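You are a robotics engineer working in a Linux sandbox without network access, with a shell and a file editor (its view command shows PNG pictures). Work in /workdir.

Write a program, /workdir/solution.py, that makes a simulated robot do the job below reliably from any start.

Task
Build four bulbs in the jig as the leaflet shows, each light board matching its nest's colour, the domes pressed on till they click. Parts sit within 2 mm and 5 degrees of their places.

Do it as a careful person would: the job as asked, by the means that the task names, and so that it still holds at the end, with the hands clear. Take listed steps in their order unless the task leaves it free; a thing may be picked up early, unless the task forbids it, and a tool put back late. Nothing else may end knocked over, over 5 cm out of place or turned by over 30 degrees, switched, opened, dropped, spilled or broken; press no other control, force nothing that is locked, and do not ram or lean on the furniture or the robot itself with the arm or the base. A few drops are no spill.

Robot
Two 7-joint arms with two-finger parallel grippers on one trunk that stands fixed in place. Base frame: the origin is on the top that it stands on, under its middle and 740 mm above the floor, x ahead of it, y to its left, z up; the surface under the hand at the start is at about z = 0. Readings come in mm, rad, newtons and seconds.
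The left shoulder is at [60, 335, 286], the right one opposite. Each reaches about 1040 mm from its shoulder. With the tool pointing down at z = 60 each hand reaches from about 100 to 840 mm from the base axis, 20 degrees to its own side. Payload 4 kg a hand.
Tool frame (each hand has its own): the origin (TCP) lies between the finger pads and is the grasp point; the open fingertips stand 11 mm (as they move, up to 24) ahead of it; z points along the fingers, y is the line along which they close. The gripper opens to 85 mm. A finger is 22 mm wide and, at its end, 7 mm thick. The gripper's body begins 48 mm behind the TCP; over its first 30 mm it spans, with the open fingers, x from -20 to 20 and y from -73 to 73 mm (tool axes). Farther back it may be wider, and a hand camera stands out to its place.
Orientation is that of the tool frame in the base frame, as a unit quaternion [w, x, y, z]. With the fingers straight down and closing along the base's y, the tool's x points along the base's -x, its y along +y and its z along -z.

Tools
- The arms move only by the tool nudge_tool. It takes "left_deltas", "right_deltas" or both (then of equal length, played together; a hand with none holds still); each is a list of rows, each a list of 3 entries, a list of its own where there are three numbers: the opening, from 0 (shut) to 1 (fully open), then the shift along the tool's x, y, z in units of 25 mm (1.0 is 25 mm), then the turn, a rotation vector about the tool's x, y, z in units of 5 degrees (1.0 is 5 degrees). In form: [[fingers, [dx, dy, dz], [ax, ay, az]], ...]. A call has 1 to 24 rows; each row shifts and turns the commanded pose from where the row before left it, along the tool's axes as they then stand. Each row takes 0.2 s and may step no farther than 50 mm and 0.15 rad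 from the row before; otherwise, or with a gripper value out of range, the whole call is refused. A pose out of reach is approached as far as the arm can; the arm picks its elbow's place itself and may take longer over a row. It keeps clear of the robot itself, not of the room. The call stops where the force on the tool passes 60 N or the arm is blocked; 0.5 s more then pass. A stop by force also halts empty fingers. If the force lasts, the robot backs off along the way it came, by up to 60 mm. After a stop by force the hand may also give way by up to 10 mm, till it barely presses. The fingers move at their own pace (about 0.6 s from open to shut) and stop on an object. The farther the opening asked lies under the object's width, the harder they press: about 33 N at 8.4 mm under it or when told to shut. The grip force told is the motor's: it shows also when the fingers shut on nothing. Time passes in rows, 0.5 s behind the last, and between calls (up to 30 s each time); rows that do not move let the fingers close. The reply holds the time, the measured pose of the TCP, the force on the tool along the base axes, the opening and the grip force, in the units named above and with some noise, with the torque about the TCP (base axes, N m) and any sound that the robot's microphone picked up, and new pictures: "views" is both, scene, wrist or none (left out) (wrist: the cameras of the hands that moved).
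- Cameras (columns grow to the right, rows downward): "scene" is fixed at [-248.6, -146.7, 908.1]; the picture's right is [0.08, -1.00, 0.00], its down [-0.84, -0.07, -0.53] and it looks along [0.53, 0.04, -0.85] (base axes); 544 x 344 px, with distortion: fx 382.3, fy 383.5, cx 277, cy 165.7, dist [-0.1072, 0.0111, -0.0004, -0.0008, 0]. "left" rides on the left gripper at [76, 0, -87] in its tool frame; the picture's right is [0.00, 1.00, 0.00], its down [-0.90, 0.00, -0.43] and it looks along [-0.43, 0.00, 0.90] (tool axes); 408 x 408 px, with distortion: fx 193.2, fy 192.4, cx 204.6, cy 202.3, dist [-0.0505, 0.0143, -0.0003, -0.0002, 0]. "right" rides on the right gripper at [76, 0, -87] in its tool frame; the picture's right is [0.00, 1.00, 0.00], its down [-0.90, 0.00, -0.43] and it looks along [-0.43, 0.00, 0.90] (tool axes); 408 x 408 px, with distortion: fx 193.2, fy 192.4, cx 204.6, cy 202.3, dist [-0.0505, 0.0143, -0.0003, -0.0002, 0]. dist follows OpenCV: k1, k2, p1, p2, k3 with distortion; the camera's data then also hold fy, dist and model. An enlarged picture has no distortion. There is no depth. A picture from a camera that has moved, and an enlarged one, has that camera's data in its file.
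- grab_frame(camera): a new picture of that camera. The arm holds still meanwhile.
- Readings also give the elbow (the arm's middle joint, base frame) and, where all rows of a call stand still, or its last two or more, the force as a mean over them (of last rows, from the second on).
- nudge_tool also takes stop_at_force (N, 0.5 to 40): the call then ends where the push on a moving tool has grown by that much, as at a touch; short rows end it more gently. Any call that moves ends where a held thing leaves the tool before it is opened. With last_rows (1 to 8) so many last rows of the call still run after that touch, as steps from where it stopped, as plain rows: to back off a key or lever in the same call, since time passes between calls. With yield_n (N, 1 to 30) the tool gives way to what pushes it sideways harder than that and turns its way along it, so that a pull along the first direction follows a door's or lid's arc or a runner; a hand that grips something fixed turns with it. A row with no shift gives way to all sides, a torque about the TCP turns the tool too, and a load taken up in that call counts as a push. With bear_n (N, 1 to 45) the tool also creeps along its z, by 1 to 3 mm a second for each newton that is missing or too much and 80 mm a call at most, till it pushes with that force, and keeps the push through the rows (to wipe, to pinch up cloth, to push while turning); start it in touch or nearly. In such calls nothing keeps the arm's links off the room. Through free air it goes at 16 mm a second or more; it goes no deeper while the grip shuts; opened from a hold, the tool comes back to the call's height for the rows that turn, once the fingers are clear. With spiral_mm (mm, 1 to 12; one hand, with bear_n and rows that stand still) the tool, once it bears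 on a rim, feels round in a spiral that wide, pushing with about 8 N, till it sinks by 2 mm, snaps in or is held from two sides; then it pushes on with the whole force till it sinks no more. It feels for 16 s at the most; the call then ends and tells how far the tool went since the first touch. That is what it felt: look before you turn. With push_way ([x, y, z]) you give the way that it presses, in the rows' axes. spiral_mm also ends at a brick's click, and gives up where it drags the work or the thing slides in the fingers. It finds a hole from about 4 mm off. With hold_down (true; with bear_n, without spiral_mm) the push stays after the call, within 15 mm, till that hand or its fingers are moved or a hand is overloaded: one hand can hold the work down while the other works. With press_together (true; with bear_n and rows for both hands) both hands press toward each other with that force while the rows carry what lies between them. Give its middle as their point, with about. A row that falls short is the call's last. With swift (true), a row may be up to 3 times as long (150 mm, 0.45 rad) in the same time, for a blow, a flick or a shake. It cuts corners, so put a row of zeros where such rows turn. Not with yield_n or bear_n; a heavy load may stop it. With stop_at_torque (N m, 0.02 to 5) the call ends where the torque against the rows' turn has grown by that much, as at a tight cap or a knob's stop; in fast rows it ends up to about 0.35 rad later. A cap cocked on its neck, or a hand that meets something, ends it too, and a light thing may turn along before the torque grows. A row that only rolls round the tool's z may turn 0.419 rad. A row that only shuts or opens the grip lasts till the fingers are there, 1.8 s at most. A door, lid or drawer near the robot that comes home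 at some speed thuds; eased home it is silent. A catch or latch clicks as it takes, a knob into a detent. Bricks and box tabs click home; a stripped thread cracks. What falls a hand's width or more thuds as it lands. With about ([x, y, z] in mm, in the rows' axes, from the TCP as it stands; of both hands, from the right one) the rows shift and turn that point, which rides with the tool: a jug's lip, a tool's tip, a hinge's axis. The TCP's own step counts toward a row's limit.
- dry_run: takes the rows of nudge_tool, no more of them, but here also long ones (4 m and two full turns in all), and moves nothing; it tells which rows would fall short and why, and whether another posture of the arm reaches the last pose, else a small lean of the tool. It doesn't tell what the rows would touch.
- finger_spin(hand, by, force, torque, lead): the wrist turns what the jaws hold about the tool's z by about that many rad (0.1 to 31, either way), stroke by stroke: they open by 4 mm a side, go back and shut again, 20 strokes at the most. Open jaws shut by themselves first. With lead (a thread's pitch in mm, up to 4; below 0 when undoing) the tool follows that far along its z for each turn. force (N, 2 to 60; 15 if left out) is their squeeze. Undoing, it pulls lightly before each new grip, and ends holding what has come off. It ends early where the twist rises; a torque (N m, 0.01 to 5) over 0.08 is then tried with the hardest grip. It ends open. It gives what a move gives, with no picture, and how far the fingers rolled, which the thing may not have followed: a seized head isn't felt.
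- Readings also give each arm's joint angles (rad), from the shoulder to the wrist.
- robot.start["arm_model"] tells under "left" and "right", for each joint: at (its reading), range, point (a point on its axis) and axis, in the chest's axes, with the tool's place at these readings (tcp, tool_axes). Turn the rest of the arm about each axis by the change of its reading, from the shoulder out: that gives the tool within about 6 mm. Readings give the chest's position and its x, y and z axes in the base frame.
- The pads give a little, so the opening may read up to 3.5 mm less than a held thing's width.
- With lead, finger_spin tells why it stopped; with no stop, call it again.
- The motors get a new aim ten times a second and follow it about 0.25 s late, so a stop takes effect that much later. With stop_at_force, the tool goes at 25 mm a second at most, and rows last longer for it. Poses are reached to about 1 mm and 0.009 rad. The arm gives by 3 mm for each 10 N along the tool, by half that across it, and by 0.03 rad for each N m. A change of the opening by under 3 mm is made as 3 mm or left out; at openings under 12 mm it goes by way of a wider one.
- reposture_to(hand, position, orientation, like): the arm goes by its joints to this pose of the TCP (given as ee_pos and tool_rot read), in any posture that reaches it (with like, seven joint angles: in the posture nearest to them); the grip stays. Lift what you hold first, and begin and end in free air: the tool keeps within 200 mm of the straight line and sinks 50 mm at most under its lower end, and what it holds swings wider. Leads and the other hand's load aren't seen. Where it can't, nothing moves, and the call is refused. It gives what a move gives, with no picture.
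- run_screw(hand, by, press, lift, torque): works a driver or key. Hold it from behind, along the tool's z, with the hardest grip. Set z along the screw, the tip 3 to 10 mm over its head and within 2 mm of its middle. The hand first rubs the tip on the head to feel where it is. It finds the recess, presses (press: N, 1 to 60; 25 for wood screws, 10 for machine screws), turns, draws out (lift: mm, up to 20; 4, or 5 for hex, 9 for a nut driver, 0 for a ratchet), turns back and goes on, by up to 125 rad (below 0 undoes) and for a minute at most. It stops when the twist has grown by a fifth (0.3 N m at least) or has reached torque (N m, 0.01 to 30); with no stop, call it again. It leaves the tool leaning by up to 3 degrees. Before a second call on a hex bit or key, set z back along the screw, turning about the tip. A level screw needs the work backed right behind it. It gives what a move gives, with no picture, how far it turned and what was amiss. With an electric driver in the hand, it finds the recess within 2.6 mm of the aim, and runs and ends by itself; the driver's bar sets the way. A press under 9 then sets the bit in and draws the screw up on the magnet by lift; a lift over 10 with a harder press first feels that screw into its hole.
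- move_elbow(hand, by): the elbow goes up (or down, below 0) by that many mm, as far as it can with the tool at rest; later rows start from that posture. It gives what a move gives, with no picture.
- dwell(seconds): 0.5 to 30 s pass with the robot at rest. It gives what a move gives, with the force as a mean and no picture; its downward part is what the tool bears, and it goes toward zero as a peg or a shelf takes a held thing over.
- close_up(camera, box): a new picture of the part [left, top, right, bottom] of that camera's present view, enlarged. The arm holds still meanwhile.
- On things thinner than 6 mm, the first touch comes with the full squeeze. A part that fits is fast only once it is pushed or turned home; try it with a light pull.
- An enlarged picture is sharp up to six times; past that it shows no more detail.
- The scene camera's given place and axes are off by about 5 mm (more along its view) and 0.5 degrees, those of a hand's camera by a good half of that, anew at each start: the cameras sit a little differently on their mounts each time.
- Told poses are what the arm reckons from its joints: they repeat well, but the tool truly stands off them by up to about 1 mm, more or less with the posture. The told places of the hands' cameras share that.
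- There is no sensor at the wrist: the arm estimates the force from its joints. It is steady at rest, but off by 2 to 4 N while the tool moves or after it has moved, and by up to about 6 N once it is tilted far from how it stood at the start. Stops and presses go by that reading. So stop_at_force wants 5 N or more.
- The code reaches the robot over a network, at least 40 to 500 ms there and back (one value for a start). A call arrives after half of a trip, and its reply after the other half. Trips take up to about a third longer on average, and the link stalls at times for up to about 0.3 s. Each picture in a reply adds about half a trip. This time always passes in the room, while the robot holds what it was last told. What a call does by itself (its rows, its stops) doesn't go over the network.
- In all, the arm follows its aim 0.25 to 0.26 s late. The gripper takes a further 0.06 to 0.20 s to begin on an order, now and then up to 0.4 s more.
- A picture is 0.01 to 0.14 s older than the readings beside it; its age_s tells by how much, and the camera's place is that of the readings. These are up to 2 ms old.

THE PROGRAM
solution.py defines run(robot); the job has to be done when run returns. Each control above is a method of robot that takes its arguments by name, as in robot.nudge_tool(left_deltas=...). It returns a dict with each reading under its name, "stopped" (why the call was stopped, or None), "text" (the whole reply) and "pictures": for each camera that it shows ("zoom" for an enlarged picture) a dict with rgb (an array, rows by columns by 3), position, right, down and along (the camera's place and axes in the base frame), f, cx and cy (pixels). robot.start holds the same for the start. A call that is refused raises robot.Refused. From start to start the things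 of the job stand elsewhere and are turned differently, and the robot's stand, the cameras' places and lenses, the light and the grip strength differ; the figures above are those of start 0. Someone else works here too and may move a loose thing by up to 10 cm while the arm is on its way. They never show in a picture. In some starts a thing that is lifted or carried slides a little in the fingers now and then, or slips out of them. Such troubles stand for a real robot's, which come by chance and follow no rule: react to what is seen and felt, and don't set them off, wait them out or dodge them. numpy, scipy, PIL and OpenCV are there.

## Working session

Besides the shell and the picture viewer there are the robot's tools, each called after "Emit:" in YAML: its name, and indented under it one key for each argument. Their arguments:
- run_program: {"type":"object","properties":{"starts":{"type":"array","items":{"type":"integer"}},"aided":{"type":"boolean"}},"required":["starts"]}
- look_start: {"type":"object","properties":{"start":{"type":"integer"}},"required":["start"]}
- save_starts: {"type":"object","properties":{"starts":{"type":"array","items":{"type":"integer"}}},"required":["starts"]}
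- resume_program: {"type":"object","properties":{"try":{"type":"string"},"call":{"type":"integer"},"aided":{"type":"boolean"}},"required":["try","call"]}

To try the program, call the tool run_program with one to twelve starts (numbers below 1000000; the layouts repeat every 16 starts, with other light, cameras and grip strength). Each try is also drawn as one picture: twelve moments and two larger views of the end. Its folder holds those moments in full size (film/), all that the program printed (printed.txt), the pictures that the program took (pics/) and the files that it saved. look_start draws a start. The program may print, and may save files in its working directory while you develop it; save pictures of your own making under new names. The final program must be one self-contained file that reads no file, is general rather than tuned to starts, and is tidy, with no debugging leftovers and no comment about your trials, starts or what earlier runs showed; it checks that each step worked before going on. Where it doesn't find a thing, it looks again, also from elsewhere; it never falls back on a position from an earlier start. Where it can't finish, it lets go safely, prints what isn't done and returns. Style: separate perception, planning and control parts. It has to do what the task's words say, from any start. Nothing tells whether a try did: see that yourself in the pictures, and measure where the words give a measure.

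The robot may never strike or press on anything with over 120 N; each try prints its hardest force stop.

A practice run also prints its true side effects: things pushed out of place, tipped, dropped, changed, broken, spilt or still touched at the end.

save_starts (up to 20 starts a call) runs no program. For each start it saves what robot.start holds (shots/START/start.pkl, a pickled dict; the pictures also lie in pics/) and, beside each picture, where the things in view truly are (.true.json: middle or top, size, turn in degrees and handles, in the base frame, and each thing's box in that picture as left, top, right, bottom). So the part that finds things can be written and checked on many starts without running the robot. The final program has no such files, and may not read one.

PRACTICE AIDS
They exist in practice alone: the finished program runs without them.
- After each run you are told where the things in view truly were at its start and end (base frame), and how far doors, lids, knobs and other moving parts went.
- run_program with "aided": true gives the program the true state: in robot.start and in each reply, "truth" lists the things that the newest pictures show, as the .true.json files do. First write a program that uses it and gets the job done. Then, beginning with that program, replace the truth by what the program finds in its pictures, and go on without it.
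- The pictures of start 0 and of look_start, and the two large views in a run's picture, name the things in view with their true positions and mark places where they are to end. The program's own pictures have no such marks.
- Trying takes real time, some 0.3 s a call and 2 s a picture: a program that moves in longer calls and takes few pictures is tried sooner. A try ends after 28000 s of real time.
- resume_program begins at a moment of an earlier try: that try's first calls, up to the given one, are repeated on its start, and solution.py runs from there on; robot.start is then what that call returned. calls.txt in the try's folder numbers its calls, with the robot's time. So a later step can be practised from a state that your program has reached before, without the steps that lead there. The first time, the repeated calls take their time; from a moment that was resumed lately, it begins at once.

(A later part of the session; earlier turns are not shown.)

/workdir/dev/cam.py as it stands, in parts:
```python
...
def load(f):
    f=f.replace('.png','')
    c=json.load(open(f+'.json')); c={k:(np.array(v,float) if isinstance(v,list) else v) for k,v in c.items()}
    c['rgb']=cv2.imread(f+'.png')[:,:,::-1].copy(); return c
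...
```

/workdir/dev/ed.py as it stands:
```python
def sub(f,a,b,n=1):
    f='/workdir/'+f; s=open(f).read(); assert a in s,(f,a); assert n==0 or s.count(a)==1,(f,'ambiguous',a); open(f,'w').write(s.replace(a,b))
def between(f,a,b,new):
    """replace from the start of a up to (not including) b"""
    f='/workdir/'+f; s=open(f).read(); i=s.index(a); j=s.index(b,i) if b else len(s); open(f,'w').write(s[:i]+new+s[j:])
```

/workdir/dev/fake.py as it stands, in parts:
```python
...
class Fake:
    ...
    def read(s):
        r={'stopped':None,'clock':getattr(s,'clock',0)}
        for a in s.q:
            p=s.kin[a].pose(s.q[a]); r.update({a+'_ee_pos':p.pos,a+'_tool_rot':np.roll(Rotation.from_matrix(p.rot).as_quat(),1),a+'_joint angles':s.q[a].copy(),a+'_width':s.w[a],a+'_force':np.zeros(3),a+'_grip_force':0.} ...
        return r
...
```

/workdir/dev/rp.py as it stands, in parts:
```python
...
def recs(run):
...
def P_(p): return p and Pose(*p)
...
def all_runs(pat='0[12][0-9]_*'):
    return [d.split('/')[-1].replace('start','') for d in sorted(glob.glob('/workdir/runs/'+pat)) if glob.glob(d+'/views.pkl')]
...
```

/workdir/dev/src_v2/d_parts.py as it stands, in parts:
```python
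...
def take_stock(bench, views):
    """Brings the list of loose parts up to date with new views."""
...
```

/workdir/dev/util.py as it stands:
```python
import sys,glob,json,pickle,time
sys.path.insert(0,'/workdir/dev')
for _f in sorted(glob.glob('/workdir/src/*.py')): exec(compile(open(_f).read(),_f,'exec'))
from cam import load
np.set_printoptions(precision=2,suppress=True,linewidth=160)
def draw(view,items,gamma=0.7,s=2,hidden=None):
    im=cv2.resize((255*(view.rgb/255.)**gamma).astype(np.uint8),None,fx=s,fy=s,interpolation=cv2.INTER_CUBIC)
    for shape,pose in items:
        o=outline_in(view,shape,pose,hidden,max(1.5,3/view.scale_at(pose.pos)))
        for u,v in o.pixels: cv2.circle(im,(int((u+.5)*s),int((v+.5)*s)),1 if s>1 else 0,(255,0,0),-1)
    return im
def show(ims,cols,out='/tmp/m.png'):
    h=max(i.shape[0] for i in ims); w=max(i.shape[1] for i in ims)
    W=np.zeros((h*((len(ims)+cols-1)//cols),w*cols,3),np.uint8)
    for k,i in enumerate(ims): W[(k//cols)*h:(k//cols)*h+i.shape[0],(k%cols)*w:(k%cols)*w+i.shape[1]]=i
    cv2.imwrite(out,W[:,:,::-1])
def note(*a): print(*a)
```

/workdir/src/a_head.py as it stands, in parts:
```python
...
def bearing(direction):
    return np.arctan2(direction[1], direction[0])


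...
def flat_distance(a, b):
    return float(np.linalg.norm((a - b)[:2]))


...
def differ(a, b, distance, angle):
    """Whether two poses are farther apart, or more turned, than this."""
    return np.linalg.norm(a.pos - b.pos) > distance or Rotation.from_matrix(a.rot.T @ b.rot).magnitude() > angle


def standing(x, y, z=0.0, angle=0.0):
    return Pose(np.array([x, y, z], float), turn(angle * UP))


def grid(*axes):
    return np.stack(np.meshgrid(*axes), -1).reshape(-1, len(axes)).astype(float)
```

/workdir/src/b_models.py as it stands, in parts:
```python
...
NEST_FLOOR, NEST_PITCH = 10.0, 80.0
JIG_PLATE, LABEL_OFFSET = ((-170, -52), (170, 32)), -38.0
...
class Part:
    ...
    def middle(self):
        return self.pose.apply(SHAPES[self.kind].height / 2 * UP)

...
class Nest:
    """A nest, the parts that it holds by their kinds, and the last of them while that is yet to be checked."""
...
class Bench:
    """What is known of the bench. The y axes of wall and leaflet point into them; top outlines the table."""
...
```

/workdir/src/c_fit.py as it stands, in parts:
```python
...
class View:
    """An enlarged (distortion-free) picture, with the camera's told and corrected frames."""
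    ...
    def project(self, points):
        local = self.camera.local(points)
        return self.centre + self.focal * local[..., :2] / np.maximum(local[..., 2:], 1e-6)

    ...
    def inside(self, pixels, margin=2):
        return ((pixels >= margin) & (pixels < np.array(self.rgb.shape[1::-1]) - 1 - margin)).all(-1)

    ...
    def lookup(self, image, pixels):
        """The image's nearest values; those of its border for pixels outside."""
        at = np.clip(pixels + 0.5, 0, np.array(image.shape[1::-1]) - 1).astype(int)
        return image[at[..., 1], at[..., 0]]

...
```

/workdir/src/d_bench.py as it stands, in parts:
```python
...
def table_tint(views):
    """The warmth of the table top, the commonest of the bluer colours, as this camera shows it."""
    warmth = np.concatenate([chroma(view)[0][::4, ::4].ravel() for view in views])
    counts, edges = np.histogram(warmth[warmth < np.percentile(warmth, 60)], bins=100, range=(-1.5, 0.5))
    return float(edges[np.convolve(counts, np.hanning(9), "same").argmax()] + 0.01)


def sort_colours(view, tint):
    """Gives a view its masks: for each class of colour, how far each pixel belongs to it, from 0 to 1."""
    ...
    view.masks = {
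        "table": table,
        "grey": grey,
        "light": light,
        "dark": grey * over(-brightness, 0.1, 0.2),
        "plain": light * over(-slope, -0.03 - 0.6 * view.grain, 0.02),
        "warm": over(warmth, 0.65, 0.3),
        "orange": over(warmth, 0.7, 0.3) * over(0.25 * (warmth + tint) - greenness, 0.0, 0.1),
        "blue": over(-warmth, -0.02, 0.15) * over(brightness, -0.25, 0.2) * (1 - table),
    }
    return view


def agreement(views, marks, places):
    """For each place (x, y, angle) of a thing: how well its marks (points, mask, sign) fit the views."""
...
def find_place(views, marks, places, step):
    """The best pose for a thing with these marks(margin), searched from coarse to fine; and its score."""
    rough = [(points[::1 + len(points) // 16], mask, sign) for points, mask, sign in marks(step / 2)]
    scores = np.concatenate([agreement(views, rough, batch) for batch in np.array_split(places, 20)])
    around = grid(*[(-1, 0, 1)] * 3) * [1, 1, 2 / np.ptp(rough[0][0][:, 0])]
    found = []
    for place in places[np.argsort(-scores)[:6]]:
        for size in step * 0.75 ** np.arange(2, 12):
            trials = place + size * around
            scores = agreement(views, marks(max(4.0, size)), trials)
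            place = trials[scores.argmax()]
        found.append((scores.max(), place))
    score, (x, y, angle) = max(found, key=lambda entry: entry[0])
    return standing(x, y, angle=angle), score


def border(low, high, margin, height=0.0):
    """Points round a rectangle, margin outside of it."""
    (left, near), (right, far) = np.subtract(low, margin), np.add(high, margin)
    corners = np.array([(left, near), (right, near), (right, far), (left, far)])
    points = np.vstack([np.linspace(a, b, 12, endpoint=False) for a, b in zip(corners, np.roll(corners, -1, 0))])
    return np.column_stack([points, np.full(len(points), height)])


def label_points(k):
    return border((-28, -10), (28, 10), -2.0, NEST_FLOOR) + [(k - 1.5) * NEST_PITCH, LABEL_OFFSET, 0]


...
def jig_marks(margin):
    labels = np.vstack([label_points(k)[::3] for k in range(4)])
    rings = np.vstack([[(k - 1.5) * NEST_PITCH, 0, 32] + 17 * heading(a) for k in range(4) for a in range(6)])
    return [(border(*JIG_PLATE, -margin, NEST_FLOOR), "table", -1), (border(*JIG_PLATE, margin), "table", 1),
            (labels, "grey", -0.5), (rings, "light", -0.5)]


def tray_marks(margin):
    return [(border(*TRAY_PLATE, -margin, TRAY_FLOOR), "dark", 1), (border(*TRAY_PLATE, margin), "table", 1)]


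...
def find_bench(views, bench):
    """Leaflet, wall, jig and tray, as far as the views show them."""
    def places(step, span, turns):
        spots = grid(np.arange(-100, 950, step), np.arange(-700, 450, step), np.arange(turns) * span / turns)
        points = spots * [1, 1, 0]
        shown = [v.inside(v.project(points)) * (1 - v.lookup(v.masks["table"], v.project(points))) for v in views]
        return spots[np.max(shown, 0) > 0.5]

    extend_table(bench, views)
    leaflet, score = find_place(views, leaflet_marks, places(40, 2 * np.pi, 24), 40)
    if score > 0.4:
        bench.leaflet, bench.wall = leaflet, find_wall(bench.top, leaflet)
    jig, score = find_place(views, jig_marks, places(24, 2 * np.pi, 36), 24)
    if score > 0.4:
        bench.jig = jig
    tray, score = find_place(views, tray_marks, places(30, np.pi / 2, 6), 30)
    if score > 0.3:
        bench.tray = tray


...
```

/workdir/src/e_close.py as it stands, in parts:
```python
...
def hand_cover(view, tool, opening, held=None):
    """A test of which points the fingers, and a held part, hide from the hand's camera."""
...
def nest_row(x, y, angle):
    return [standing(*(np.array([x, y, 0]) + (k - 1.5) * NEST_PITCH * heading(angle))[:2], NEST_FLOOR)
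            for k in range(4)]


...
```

View /tmp/m.png

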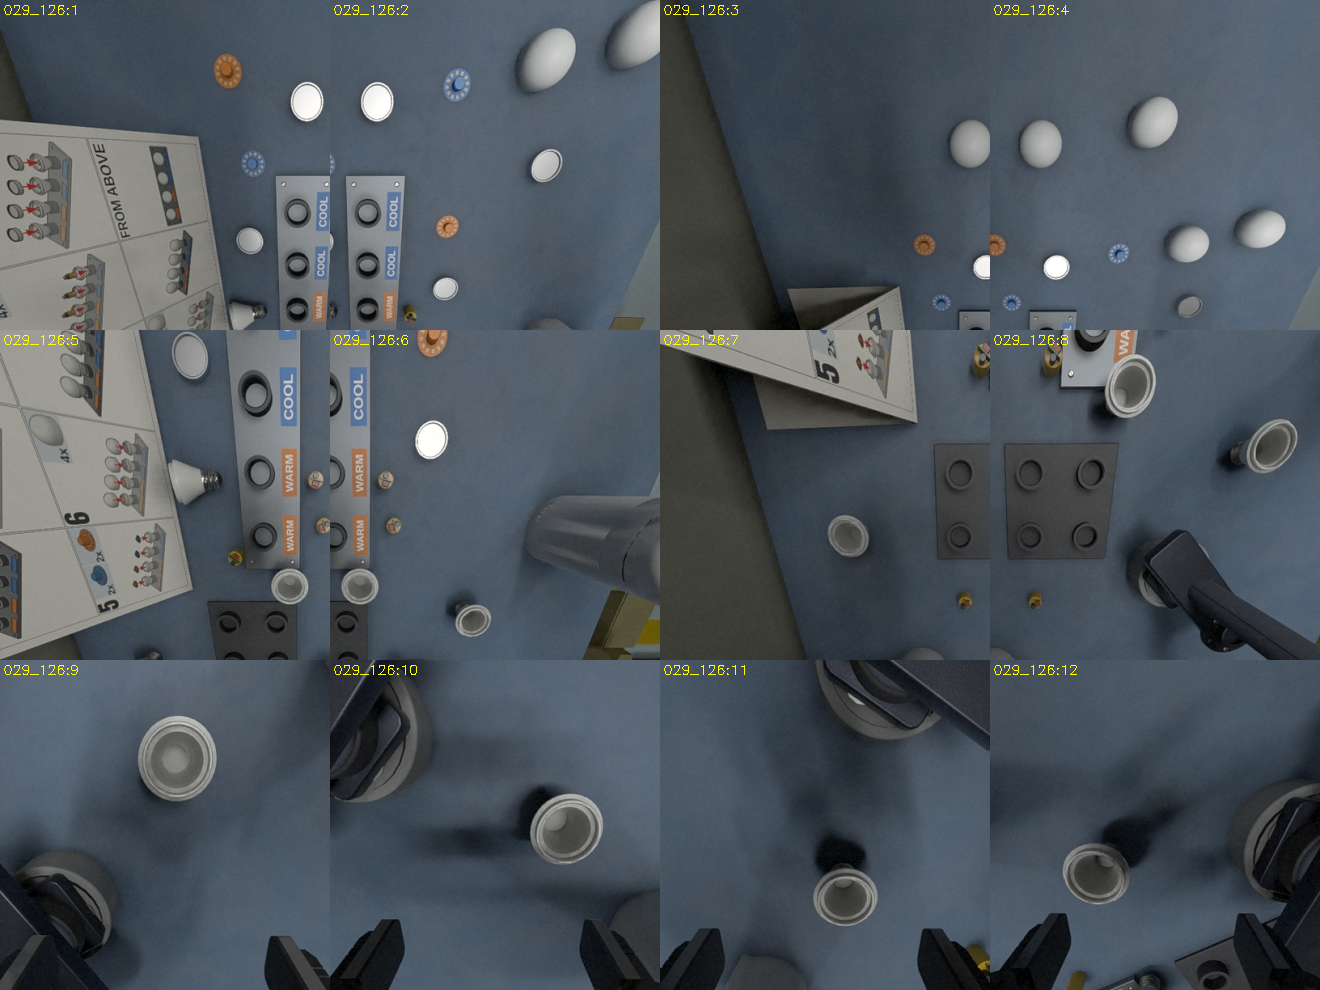

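```bash
cd /workdir && cat dev/rp.py dev/t_stock.py dev/cam.py; ls runs | tr '\n' ' '; sed -n 1,75p src/c_fit.py
```

```text
exec(open('/workdir/dev/util.py').read())
def recs(run):
    d=glob.glob(f'/workdir/runs/{run.split("_")[0]}_start{run.split("_")[1]}')[0]; out=[]
    fs=sorted(glob.glob(d+'/pics/*zoom.png'),key=lambda s:int(s.split('/')[-1].split('_')[0]))
    with open(d+'/views.pkl','rb') as f:
        while True:
            try: r=pickle.load(f)
            except EOFError: break
            if r['n']<=len(fs): r['file']=fs[r['n']-1]; out.append(r)
    log=open(d+'/log.txt').read().split('\n')
    for r in out:
        i=[k for k,l in enumerate(log) if l.endswith(f'  pic {r["n"]}')][0]; r['next']=log[i+1]; r['prev']=log[i-1]
    return out
def P_(p): return p and Pose(*p)
def Pt(p): return p and Part(p[0],P_(p[1]),p[2],p[3])
def scene(r):
    v=View(load(r['file']),P_(r['correction'])); tool=P_(r['tool']); v.cover=hand_cover(v,tool,r['width'])
    if r['tint'] is not None: sort_colours(v,r['tint'])
    b=Bench([(60,335),(60,-335)],top=r['top'],**{n:P_(p) for n,p in r['fixed'].items()})
    b.parts=[Pt(p) for p in r['parts']]; b.nests=[Nest(P_(p),c,{h[0]:Pt(h) for h in hs}) for p,c,hs in r['nests']]
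    b.tumbled=r.get('tumbled',set())
    return v,b,tool,Pt(r['load'])
def survey_of(run):
    R=recs(run); q=[q for q in R if q['side']=='right' and q['correction']][0]; late=[r for r in R if r['nests']][0]
    S=[dict(r,correction=q['correction'],tint=q['tint'],fixed=late['fixed'],nests=late['nests'],top=late['top']) for r in R[:8]]
    return S,R
def all_runs(pat='0[12][0-9]_*'):
    return [d.split('/')[-1].replace('start','') for d in sorted(glob.glob('/workdir/runs/'+pat)) if glob.glob(d+'/views.pkl')]
NAMES={'bulb housing':('housing',None),'lamp driver':('driver',None),'heat sink':('sink',None),'orange light board':('board','orange'),'blue light board':('board','blue'),'bulb dome':('dome',None)}
exec(open('/workdir/dev/rp.py').read())
import collections
for run in sys.argv[1:] or all_runs('020_*')+all_runs('018_*')+all_runs('017_*'):
    try: S,R=survey_of(run)
    except Exception as e: continue
    V=[scene(r)[0] for r in S]; b=scene(S[0])[1]; b.parts=[]; t=time.time(); take_stock(b,V); t=time.time()-t
    T={(x['name'],*x['centre']):x for r in R[:12] for x in r.get('truth') or [] if x['name'] in NAMES}.values()
    out=[]
    for p in b.parts:
        m=[x for x in T if NAMES[x['name']]==(p.kind,p.colour) and flat_distance(p.middle,np.array(x['centre']))<8 and abs(np.degrees(p.tilt)-x['tilt'])<12]
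        if (not m and p.kind!='dome' and T) or p.score<0.36: out.append(f"{'' if m else '?'}{p.kind}{np.degrees(p.tilt):.0f}{p.middle[:2].round().astype(int)}{p.score:.2f}")
    c=collections.Counter(p.kind for p in b.parts)
    print(run,f'{t:.0f}s',[c[k] for k in STEPS],out,flush=True)
import numpy as np,json,cv2
def load(f):
    f=f.replace('.png','')
    c=json.load(open(f+'.json')); c={k:(np.array(v,float) if isinstance(v,list) else v) for k,v in c.items()}
    c['rgb']=cv2.imread(f+'.png')[:,:,::-1].copy(); return c
def ray(c,u,v):
    x,y=(u-c['cx'])/c['f'],(v-c['cy'])/c.get('fy',c['f'])
    if 'dist' in c:
        x,y=cv2.undistortPoints(np.array([[[x,y]]]),np.eye(3),c['dist'])[0,0]
    return x*c['right']+y*c['down']+c['along']
def onplane(c,u,v,ax,val):
    d=ray(c,u,v); return c['position']+d*(val-c['position'][ax])/d[ax]
def tri(obs):
    A=np.zeros((3,3));b=np.zeros(3)
    for c,u,v in obs:
        d=ray(c,u,v); d/=np.linalg.norm(d); M=np.eye(3)-np.outer(d,d); A+=M; b+=M@c['position']
    return np.linalg.solve(A,b)
002_start0 003_start0 004_start0 005_start13 005_start3 005_start6 006_start0 007_start3 007_start6 008_start16 008_start17 008_start18 008_start20 008_start21 008_start23 008_start24 008_start25 009_start26 009_start27 009_start28 009_start29 009_start30 009_start31 010_start0 011_start0 012_start0 013_start0 014_start34 015_start32 015_start33 015_start35 015_start36 015_start37 015_start38 015_start40 015_start41 015_start43 015_start45 015_start46 015_start47 017_start48 017_start50 017_start53 017_start55 017_start56 017_start58 017_start60 017_start63 018_start32 018_start41 018_start64 018_start66 018_start69 018_start71 018_start77 018_start78 020_start100 020_start101 020_start103 020_start106 020_start108 020_start41 020_start66 020_start77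 021_start112 021_start113 021_start114 021_start115 021_start116 021_start117 021_start118 021_start119 022_start117 023_start117 024_start117 025_start117 026_start118 027_start100 027_start101 027_start96 027_start97 027_start98 027_start99 028_start96 029_start120 029_start121 029_start122 029_start123 029_start124 029_start125 029_start126 029_start127 # ======================================================================================
# Perception: pictures, and fitting a shape to their edges
# ======================================================================================

class View:
    """An enlarged (distortion-free) picture, with the camera's told and corrected frames."""
    DIRECTIONS = 12

    def __init__(self, picture, correction=None):
        self.picture = picture
        self.rgb = np.asarray(picture["rgb"])
        self.focal = float(picture["f"])
        self.centre = np.array([picture["cx"], picture["cy"]], float)
        self.told = camera_frame(picture)
        self.camera = self.told @ correction if correction else self.told
        self.cover, self.tint, self.brightness, self.masks = None, None, None, {}
        log = cv2.GaussianBlur(np.log(self.rgb.astype(np.float32) + 12), (0, 0), 0.9)
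        gx, gy = (cv2.Sobel(log, cv2.CV_32F, *d, scale=1 / 8) for d in ((1, 0), (0, 1)))
        self.tensor = np.stack([(gx * gx).mean(2), (gx * gy).mean(2), (gy * gy).mean(2)], 2)
        self.grain = max(0.012, 3 * float(np.sqrt(np.median(self.tensor[..., 0] + self.tensor[..., 2]))))

    def reduced(self, factor):
        """The same view with fewer pixels."""
        size = round(self.rgb.shape[0] * factor)
        factor = size / self.rgb.shape[0]
        cx, cy = (self.centre + 0.5) * factor - 0.5
        rgb = cv2.resize(self.rgb, (size, round(self.rgb.shape[1] * factor)), interpolation=cv2.INTER_AREA)
        view = View({**self.picture, "rgb": rgb, "f": self.focal * factor, "cx": cx, "cy": cy})
        view.camera, view.cover = self.camera, self.cover
        return view

    @cached_property
    def ridges(self):
        """For each direction of edge, how plainly one runs through each pixel, from 0 to 255."""
        maps = np.zeros((self.DIRECTIONS, *self.rgb.shape[:2]), np.uint8)
        for k, angle in enumerate(np.arange(self.DIRECTIONS) * np.pi / self.DIRECTIONS):
            contrast = self.contrast(self.tensor, np.cos(angle), np.sin(angle))
            ridge = cv2.morphologyEx(contrast, cv2.MORPH_TOPHAT, np.ones((9, 9)))
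            maps[k, 1:-1, 1:-1] = (255 * ridge / (cv2.dilate(ridge, np.ones((3, 3))) + self.grain))[1:-1, 1:-1]
        return maps

    @staticmethod
    def contrast(tensor, nx, ny):
        """The contrast of an edge with the normal (nx, ny)."""
        across = tensor[..., 0] * nx * nx + 2 * tensor[..., 1] * nx * ny + tensor[..., 2] * ny * ny
        along = tensor[..., 0] + tensor[..., 2] - across
        return np.maximum(np.sqrt(np.maximum(across, 0)) - np.sqrt(np.maximum(along, 0)), 0).astype(np.float32)

    def strength(self, contrast):
        """How plain an edge of this contrast is, from 0 to 1."""
        return contrast / (contrast + self.grain)

    def project(self, points):
        local = self.camera.local(points)
        return self.centre + self.focal * local[..., :2] / np.maximum(local[..., 2:], 1e-6)

    def ray(self, pixels):
        plane = (np.asarray(pixels, float) - self.centre) / self.focal
        return np.concatenate([plane, np.ones_like(plane[..., :1])], -1) @ self.camera.rot.T

    def on_level(self, pixels, height):
        ray = self.ray(pixels)
        return self.camera.pos + ray * (height - self.camera.pos[2]) / np.minimum(ray[..., 2:], -1e-6)

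    def inside(self, pixels, margin=2):
        return ((pixels >= margin) & (pixels < np.array(self.rgb.shape[1::-1]) - 1 - margin)).all(-1)

    def sample(self, image, pixels):
        grid = np.atleast_2d(pixels.astype(np.float32)).reshape(-1, pixels.shape[-2], 2)
        values = cv2.remap(image, grid, None, cv2.INTER_LINEAR, borderMode=cv2.BORDER_REPLICATE)
        return values.reshape(pixels.shape[:-1] + image.shape[2:])

    def lookup(self, image, pixels):
        """The image's nearest values; those of its border for pixels outside."""
        at = np.clip(pixels + 0.5, 0, np.array(image.shape[1::-1]) - 1).astype(int)
```

```bash
cd /workdir && export OMP_NUM_THREADS=1 && cat > dev/t_jig.py <<'E'
exec(open('/workdir/dev/rp.py').read())
old_marks=jig_marks
def new_marks(margin):
    labels = np.vstack([label_points(k)[::3] for k in range(4)])
    return [(border(*JIG_PLATE, -margin, NEST_FLOOR), "table", -1), (border(*JIG_PLATE, margin), "table", 1), (labels, "label", 1)]
def places(views,step, span, turns):
    spots = grid(np.arange(-100, 950, step), np.arange(-700, 450, step), np.arange(turns) * span / turns)
    points = spots * [1, 1, 0]
    shown = [v.inside(v.project(points)) * (1 - v.lookup(v.masks["table"], v.project(points))) for v in views]
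    return spots[np.max(shown, 0) > 0.5]
for run in sys.argv[1:] or all_runs('02[019]_*')+all_runs('027_*')+all_runs('018_*'):
    R=recs(run); late=[r for r in R if r['nests']]
    true=P_(late[0]['fixed']['jig']) if late else standing(409,-143,0,-np.pi/4)
    V=[View(load(r['file'])) for r in R[:8]]; tint=table_tint(V)
    for v in V: sort_colours(v,tint); v.masks['label']=np.maximum(v.masks['orange'],v.masks['blue'])
    pl=places(V,24,2*np.pi,36); t=np.array([*true.pos[:2],bearing(true.rot[:,0])])
    near=(np.linalg.norm(pl[:,:2]-t[:2],axis=1)<130)&(np.abs(np.sin(pl[:,2]-t[2]))<.5)
    out=[]
    for m in (old_marks,new_marks):
        p,s=find_place(V,m,pl,24); ok=not differ(p,true,15,.08)
        pt,st=find_place(V,m,t[None]+np.zeros((20,1)),12)
        pf,sf=find_place(V,m,pl[~near],24)
        out.append(f"{'ok ' if ok else 'BAD'} true {st:.2f} false {sf:.2f}{'' if differ(pf,true,15,.08) else '='}")
    x=np.array([[*pt.pos[:2],bearing(pt.rot[:,0])]])
    print(run,f'tint {tint:.2f}',' | '.join(out),[round(float(agreement(V,[k],x)[0]),2) for k in old_marks(4)+new_marks(4)[2:]],flush=True)
E
timeout 570 python3 dev/t_jig.py
```

```text
020_100 tint -0.47 ok  true 0.89 false 0.42 | ok  true 0.88 false 0.20 [1.0, 0.78, 0.83, 1.0, 0.87]
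020_101 tint -0.39 ok  true 0.97 false 0.51 | ok  true 0.99 false 0.28 [1.0, 0.96, 0.99, 0.74, 0.99]
020_103 tint -0.31 ok  true 0.88 false 0.44 | ok  true 0.83 false 0.24 [1.0, 0.71, 0.83, 0.99, 0.79]
020_106 tint -0.33 ok  true 0.95 false 0.40 | ok  true 0.98 false 0.24 [1.0, 0.94, 0.99, 0.85, 1.0]
020_108 tint -0.41 ok  true 0.98 false 0.44 | ok  true 0.99 false 0.48 [1.0, 0.98, 1.0, 0.88, 1.0]
020_41 tint -0.25 ok  true 0.98 false 0.45 | ok  true 0.99 false 0.28 [1.0, 0.97, 0.99, 0.93, 1.0]
020_66 tint -0.39 ok  true 0.86 false 0.41 | ok  true 0.88 false 0.26 [1.0, 0.64, 0.99, 0.82, 1.0]
020_77 tint -0.39 ok  true 0.91 false 0.42 | ok  true 0.93 false 0.23 [1.0, 0.78, 1.0, 0.86, 1.0]
021_112 tint -0.29 ok  true 0.95 false 0.50 | ok  true 0.95 false 0.25 [1.0, 0.86, 0.99, 0.99, 0.98]
021_113 tint -0.39 ok  true 0.98 false 0.42 | ok  true 0.98 false 0.22 [1.0, 0.98, 0.95, 0.97, 0.95]
021_114 tint -0.37 ok  true 0.84 false 0.41 | ok  true 0.87 false 0.28 [1.0, 0.61, 0.98, 0.87, 0.99]
021_115 tint -0.43 ok  true 0.86 false 0.43 | ok  true 0.87 false 0.29 [1.0, 0.6, 1.0, 0.97, 1.0]
021_116 tint -0.31 ok  true 0.95 false 0.41 | ok  true 0.98 false 0.28 [1.0, 0.96, 0.99, 0.7, 1.0]
021_117 tint -0.29 ok  true 0.97 false 0.46 | ok  true 0.99 false 0.32 [1.0, 0.96, 0.99, 0.87, 1.0]
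021_118 tint -0.39 ok  true 0.83 false 0.44 | ok  true 0.82 false 0.08 [0.98, 0.58, 0.92, 0.94, 0.91]
021_119 tint -0.41 ok  true 0.91 false 0.55 | ok  true 0.92 false 0.25 [1.0, 0.77, 1.0, 0.93, 1.0]
029_120 tint -0.25 ok  true 0.94 false 0.42 | ok  true 0.94 false 0.09 [1.0, 0.88, 0.91, 0.96, 0.95]
029_121 tint -0.21 ok  true 0.98 false 0.47 | ok  true 0.99 false 0.19 [1.0, 0.97, 0.99, 0.95, 1.0]
029_122 tint -0.41 ok  true 0.92 false 0.37 | ok  true 0.97 false 0.18 [1.0, 0.93, 0.96, 0.63, 0.97]
029_123 tint -0.37 ok  true 0.93 false 0.44 | ok  true 0.97 false 0.20 [1.0, 0.92, 0.94, 0.78, 0.99]
029_124 tint -0.33 ok  true 0.96 false 0.43 | ok  true 0.99 false 0.08 [1.0, 0.97, 0.97, 0.85, 0.99]
029_125 tint -0.29 ok  true 0.86 false 0.41 | ok  true 0.91 false 0.23 [1.0, 0.8, 0.93, 0.59, 0.93]
029_126 tint -0.35 BAD true 0.16 false 0.47 | BAD true -0.13 false 0.20 [0.27, 0.33, -1.0, 0.42, -1.0]
029_127 tint -0.41 ok  true 0.84 false 0.44 | ok  true 0.89 false 0.16 [1.0, 0.92, 0.72, 0.35, 0.76]
027_100 tint -0.47 ok  true 0.91 false 0.42 | ok  true 0.87 false 0.21 [1.0, 0.77, 0.88, 0.99, 0.83]
027_101 tint -0.39 ok  true 0.97 false 0.52 | ok  true 0.99 false 0.28 [0.99, 0.97, 0.99, 0.71, 1.0]
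027_96 tint -0.39 ok  true 0.95 false 0.44 | ok  true 0.95 false 0.26 [1.0, 0.87, 0.97, 0.9, 0.98]
027_97 tint -0.37 ok  true 0.98 false 0.44 | ok  true 1.00 false 0.27 [1.0, 0.99, 0.98, 0.86, 1.0]
027_98 tint -0.43 ok  true 0.85 false 0.43 | ok  true 0.86 false 0.07 [1.0, 0.61, 0.93, 0.92, 0.98]
027_99 tint -0.31 ok  true 0.83 false 0.43 | ok  true 0.86 false 0.27 [0.99, 0.58, 0.99, 0.84, 1.0]
018_32 tint -0.31 ok  true 0.95 false 0.51 | ok  true 0.96 false 0.25 [1.0, 0.89, 0.98, 0.95, 0.98]
018_41 tint -0.25 ok  true 0.98 false 0.43 | ok  true 0.99 false 0.26 [1.0, 0.98, 1.0, 0.92, 1.0]
018_64 tint -0.35 ok  true 0.95 false 0.51 | ok  true 0.96 false 0.26 [1.0, 0.91, 0.99, 0.9, 0.98]
018_66 tint -0.39 ok  true 0.85 false 0.44 | ok  true 0.87 false 0.29 [1.0, 0.63, 0.97, 0.8, 0.99]
018_69 tint -0.37 ok  true 0.96 false 0.45 | ok  true 0.98 false 0.29 [1.0, 0.95, 1.0, 0.85, 1.0]
018_71 tint -0.31 ok  true 0.91 false 0.46 | ok  true 0.92 false 0.20 [1.0, 0.77, 1.0, 0.91, 1.0]
018_78 tint -0.23 ok  true 0.86 false 0.42 | ok  true 0.89 false 0.15 [1.0, 0.71, 0.93, 0.77, 0.95]
```

```bash
cd /workdir && export OMP_NUM_THREADS=1 && sed -i "s/else standing(409,-143,0,-np.pi\/4)/else P_([r for r in recs('018_78') if r['nests']][0]['fixed']['jig'])/" dev/t_jig.py && python3 dev/t_jig.py 029_126 && python3 - <<'E'
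exec(open('/workdir/dev/rp.py').read())
print(P_([r for r in recs('018_78') if r['nests']][0]['fixed']['jig']).pos)
R=recs('029_126'); V=[View(load(r['file'])) for r in R[:8]]; tint=table_tint(V); ims=[]
for v in V: sort_colours(v,tint)
for k in (0,1,4,7):
    v=V[k]; ims.append(v.rgb)
for k in (0,1,4,7):
    m=V[k].masks; ims.append((255*np.dstack([m['orange'],m['table']*.5,m['blue']])).astype(np.uint8))
for k in (0,1,4,7):
    m=V[k].masks; ims.append((255*np.dstack([m['light'],m['grey'],m['plain']])).astype(np.uint8))
show([cv2.resize(i,(300,300)) for i in ims],4)
E
```

```text
029_126 tint -0.35 BAD true 0.86 false 0.47 | ok  true 0.89 false 0.20 [1.0, 0.69, 0.95, 0.61, 0.97]
[ 373.59 -179.46    0.  ]
```

View /tmp/m.png

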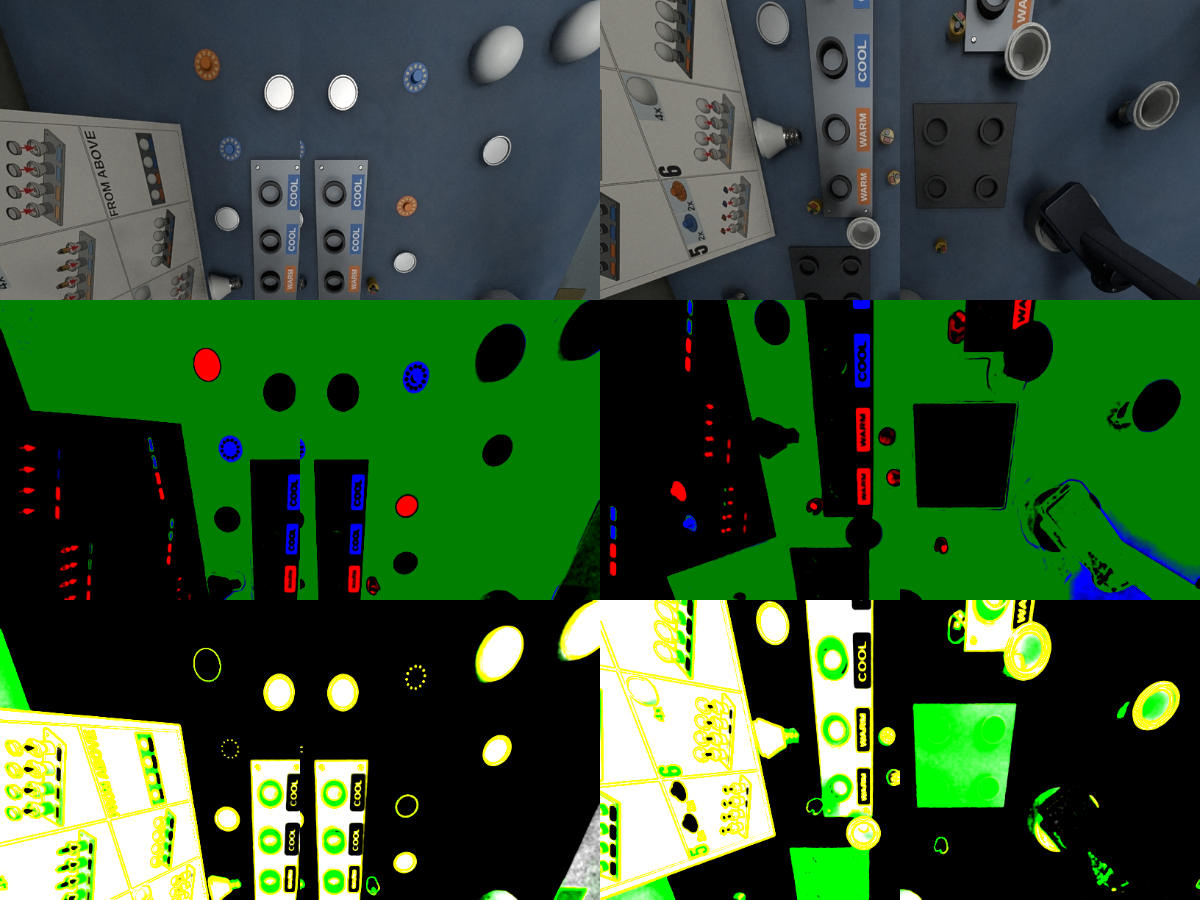

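```bash
cd /workdir && export OMP_NUM_THREADS=1 && python3 - <<'E'
exec(open('dev/ed.py').read())
between('src/d_bench.py','    rings = np.vstack([[(k - 1.5)','def tray_marks','''    return [(border(*JIG_PLATE, -margin, NEST_FLOOR), "table", -1), (border(*JIG_PLATE, margin), "table", 1),
            (labels, "gaudy", 1)]


''')
sub('src/d_bench.py','''* (1 - table),
    }
''','''* (1 - table),
    }
    view.masks["gaudy"] = np.maximum(view.masks["orange"], view.masks["blue"])
''')
sub('src/d_bench.py','np.argsort(-scores)[:6]','np.argsort(-scores)[:16]')
sub('src/d_bench.py','''    if score > 0.4:
        bench.jig = jig''','''    if score > 0.6:
        bench.jig = jig''')
E
sed -i 's/"gaudy"/"coloured"/g' src/d_bench.py
cat > dev/t_bench2.py <<'E'
exec(open('/workdir/dev/rp.py').read())
_fp=find_place; out=[]
def find_place(views,marks,places,step):
    p,s=_fp(views,marks,places,step)
    far=np.linalg.norm(places[:,:2]-p.pos[:2],axis=1)>130
    out.append(f'{s:.2f}' + (f'/{_fp(views,marks,places[far],step)[1]:.2f}' if marks is not jig_marks else '')); return p,s
for run in sys.argv[1:] or all_runs('02[19]_*')+all_runs('020_*'):
    R=recs(run); late=[r for r in R if r['nests']] or [r for r in recs('018_78') if r['nests']]
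    V=[View(load(r['file'])) for r in R[:8]]; tint=table_tint(V)
    for v in V: sort_colours(v,tint)
    b=Bench([(60,335),(60,-335)]); out.clear(); t=time.time(); find_bench(V,b)
    print(run,out,f'{time.time()-t:.0f}s',[getattr(b,n) and int(flat_distance(getattr(b,n).pos,P_(late[0]['fixed'][n]).pos)) for n in('leaflet','jig','tray')],flush=True)
E
timeout 570 python3 dev/t_bench2.py
```

```text
021_112 ['0.62/0.39', '0.95', '0.79/0.15'] 2s [6, 7, 6]
021_113 ['0.76/0.37', '0.97', '0.96/0.24'] 2s [0, 2, 1]
021_114 ['0.74/0.41', '0.86', '0.85/0.16'] 2s [3, 2, 3]
021_115 ['0.82/0.34', '0.87', '0.85/0.26'] 2s [4, 3, 6]
021_116 ['0.77/0.29', '0.98', '0.80/0.13'] 2s [2, 0, 0]
021_117 ['0.71/0.32', '0.99', '0.64/0.16'] 2s [3, 1, 2]
021_118 ['0.78/0.36', '0.82', '0.92/0.15'] 2s [0, 1, 1]
021_119 ['0.76/0.45', '0.92', '0.85/0.13'] 2s [3, 2, 4]
029_120 ['0.80/0.31', '0.94', '0.77/0.16'] 2s [1, 2, 2]
029_121 ['0.76/0.41', '0.99', '0.99/0.17'] 2s [3, 3, 5]
029_122 ['0.82/0.32', '0.97', '0.82/0.11'] 2s [3, 3, 3]
029_123 ['0.66/0.36', '0.97', '0.80/0.06'] 2s [10, 5, 5]
029_124 ['0.73/0.27', '0.98', '0.92/0.16'] 2s [4, 6, 3]
029_125 ['0.76/0.30', '0.91', '0.60/0.11'] 2s [5, 6, 6]
029_126 ['0.72/0.27', '0.89', '0.80/0.06'] 2s [3, 1, 2]
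029_127 ['0.78/0.37', '0.89', '0.86/0.17'] 2s [5, 4, 4]
020_100 ['0.60/0.33', '0.87', '0.79/0.06'] 2s [8, 6, 6]
020_101 ['0.71/0.42', '0.99', '0.60/0.17'] 2s [4, 3, 1]
020_103 ['0.73/0.43', '0.83', '0.83/0.17'] 2s [4, 2, 3]
020_106 ['0.82/0.24', '0.98', '0.83/0.23'] 2s [6, 4, 4]
020_108 ['0.74/0.35', '0.99', '0.93/0.15'] 2s [3, 3, 3]
020_41 ['0.76/0.40', '0.99', '0.99/0.17'] 2s [1, 0, 0]
020_66 ['0.76/0.27', '0.88', '0.88/0.16'] 2s [1, 0, 1]
020_77 ['0.75/0.34', '0.92', '0.62/0.16'] 2s [2, 1, 2]
```

```bash
cd /workdir && export OMP_NUM_THREADS=1 && python3 - <<'E'
exec(open('dev/ed.py').read())
sub('src/d_bench.py','''    if score > 0.4:
        bench.leaflet''','''    if score > 0.45:
        bench.leaflet''')
sub('src/d_bench.py','''    if score > 0.3:
        bench.tray''','''    if score > 0.4:
        bench.tray''')
E
python3 - <<'E'
exec(open('/workdir/dev/rp.py').read())
R=recs('029_126'); V=[View(load(r['file'])) for r in R[:8]]; tint=table_tint(V)
for v,r in zip(V,R): sort_colours(v,tint); v.cover=hand_cover(v,P_(r['tool']),85)
b=Bench([(60,335),(60,-335)]); find_bench(V,b); b.nests=[Nest(p,'x') for p in nest_row(*b.jig.pos[:2],bearing(b.jig.rot[:,0]))]
take_stock(b,V)
for p in sorted(b.parts,key=lambda p:p.kind): print(p.kind,p.colour,p.middle.round(),round(np.degrees(p.tilt)),round(p.score,2))
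E
for n in 120 121 122 123 124 125 127; do echo "== $n $(grep -c 'placed False' runs/029_start$n/log.txt) $(grep -c ' press ' runs/029_start$n/log.txt) minheld $(grep held runs/029_start$n/log.txt | sed 's/.*sup \([0-9.]*\) .*/\1/' | sort | head -2 | tr '\n' ' ') minplaced $(grep placed runs/029_start$n/log.txt | sed 's/.*sup //' | sort | head -2| tr '\n' ' ') seen $(grep ' seen' runs/029_start$n/log.txt | sed 's/.*score //' | sort | head -2| tr '\n' ' ')"; grep "press dome" runs/029_start$n/log.txt | awk '{printf "%s/%s/%s/%s ",$5,$7,$9,$11} END{print ""}'; done
```

```text
board orange [ 639. -319.    6.] 0 0.66
board orange [ 356. -333.    6.] 0 0.66
board blue [ 488. -450.    6.] 0 0.66
board blue [ 549. -264.    6.] 0 0.62
dome None [ 689. -466.   22.] 0 0.85
dome None [ 605. -584.   22.] 0 0.65
dome None [ 434. -533.   22.] 0 0.56
dome None [ 377. -621.   22.] 0 0.5
driver None [ 289. -195.   20.] 0 0.72
driver None [ 241. -165.   20.] 0 0.66
driver None [108. 173.  20.] 0 0.64
driver None [299. -44.  20.] 0 0.62
housing None [  61. -157.   31.] 0 0.56
housing None [219. -75.  31.] 0 0.53
housing None [290. 209.  31.] 0 0.53
housing None [398. -86.  19.] 74 0.43
sink None [ 548. -366.    7.] 0 0.58
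sink None [ 480. -183.    7.] 0 0.55
sink None [ 282. -267.    7.] 0 0.52
sink None [ 331. -479.    7.] 0 0.5
== 120 0 8 minheld 0.61 0.63  minplaced 0.71 0.75  seen 0.48 0.53 
1.8/0.2/True/16 1.9/0.3/True/20 1.5/0.7/True/15 1.7/0.3/True/17 
== 121 0 8 minheld 0.64 0.68  minplaced 0.67 0.70  seen 0.42 0.50 
1.6/-0.0/True/20 1.5/-0.1/True/16 1.8/0.2/True/17 1.6/-0.0/True/19 
== 122 0 8 minheld 0.49 0.53  minplaced 0.53 0.59  seen 0.41 0.44 
1.8/0.1/True/19 1.8/-0.1/True/19 1.7/0.3/True/18 1.7/0.3/True/19 
== 123 0 8 minheld 0.58 0.59  minplaced 0.64 0.68  seen 0.39 0.51 
1.6/0.2/True/20 1.7/0.1/True/18 1.7/0.2/True/17 1.9/0.2/True/16 
== 124 1 9 minheld 0.57 0.57  minplaced 0.51 0.62  seen 0.28 0.43 
1.9/-0.2/True/18 1.8/-0.1/True/18 1.9/0.1/True/16 1.6/0.1/True/23 
== 125 0 8 minheld 0.46 0.53  minplaced 0.55 0.61  seen 0.44 0.45 
1.8/0.1/True/20 1.8/0.2/True/17 1.6/-0.2/True/18 1.7/0.1/True/17 
== 127 0 8 minheld 0.60 0.63  minplaced 0.60 0.67  seen 0.48 0.52 
1.8/0.1/True/20 1.6/0.1/True/19 1.7/-0.1/True/17 1.7/-0.0/True/17 
```

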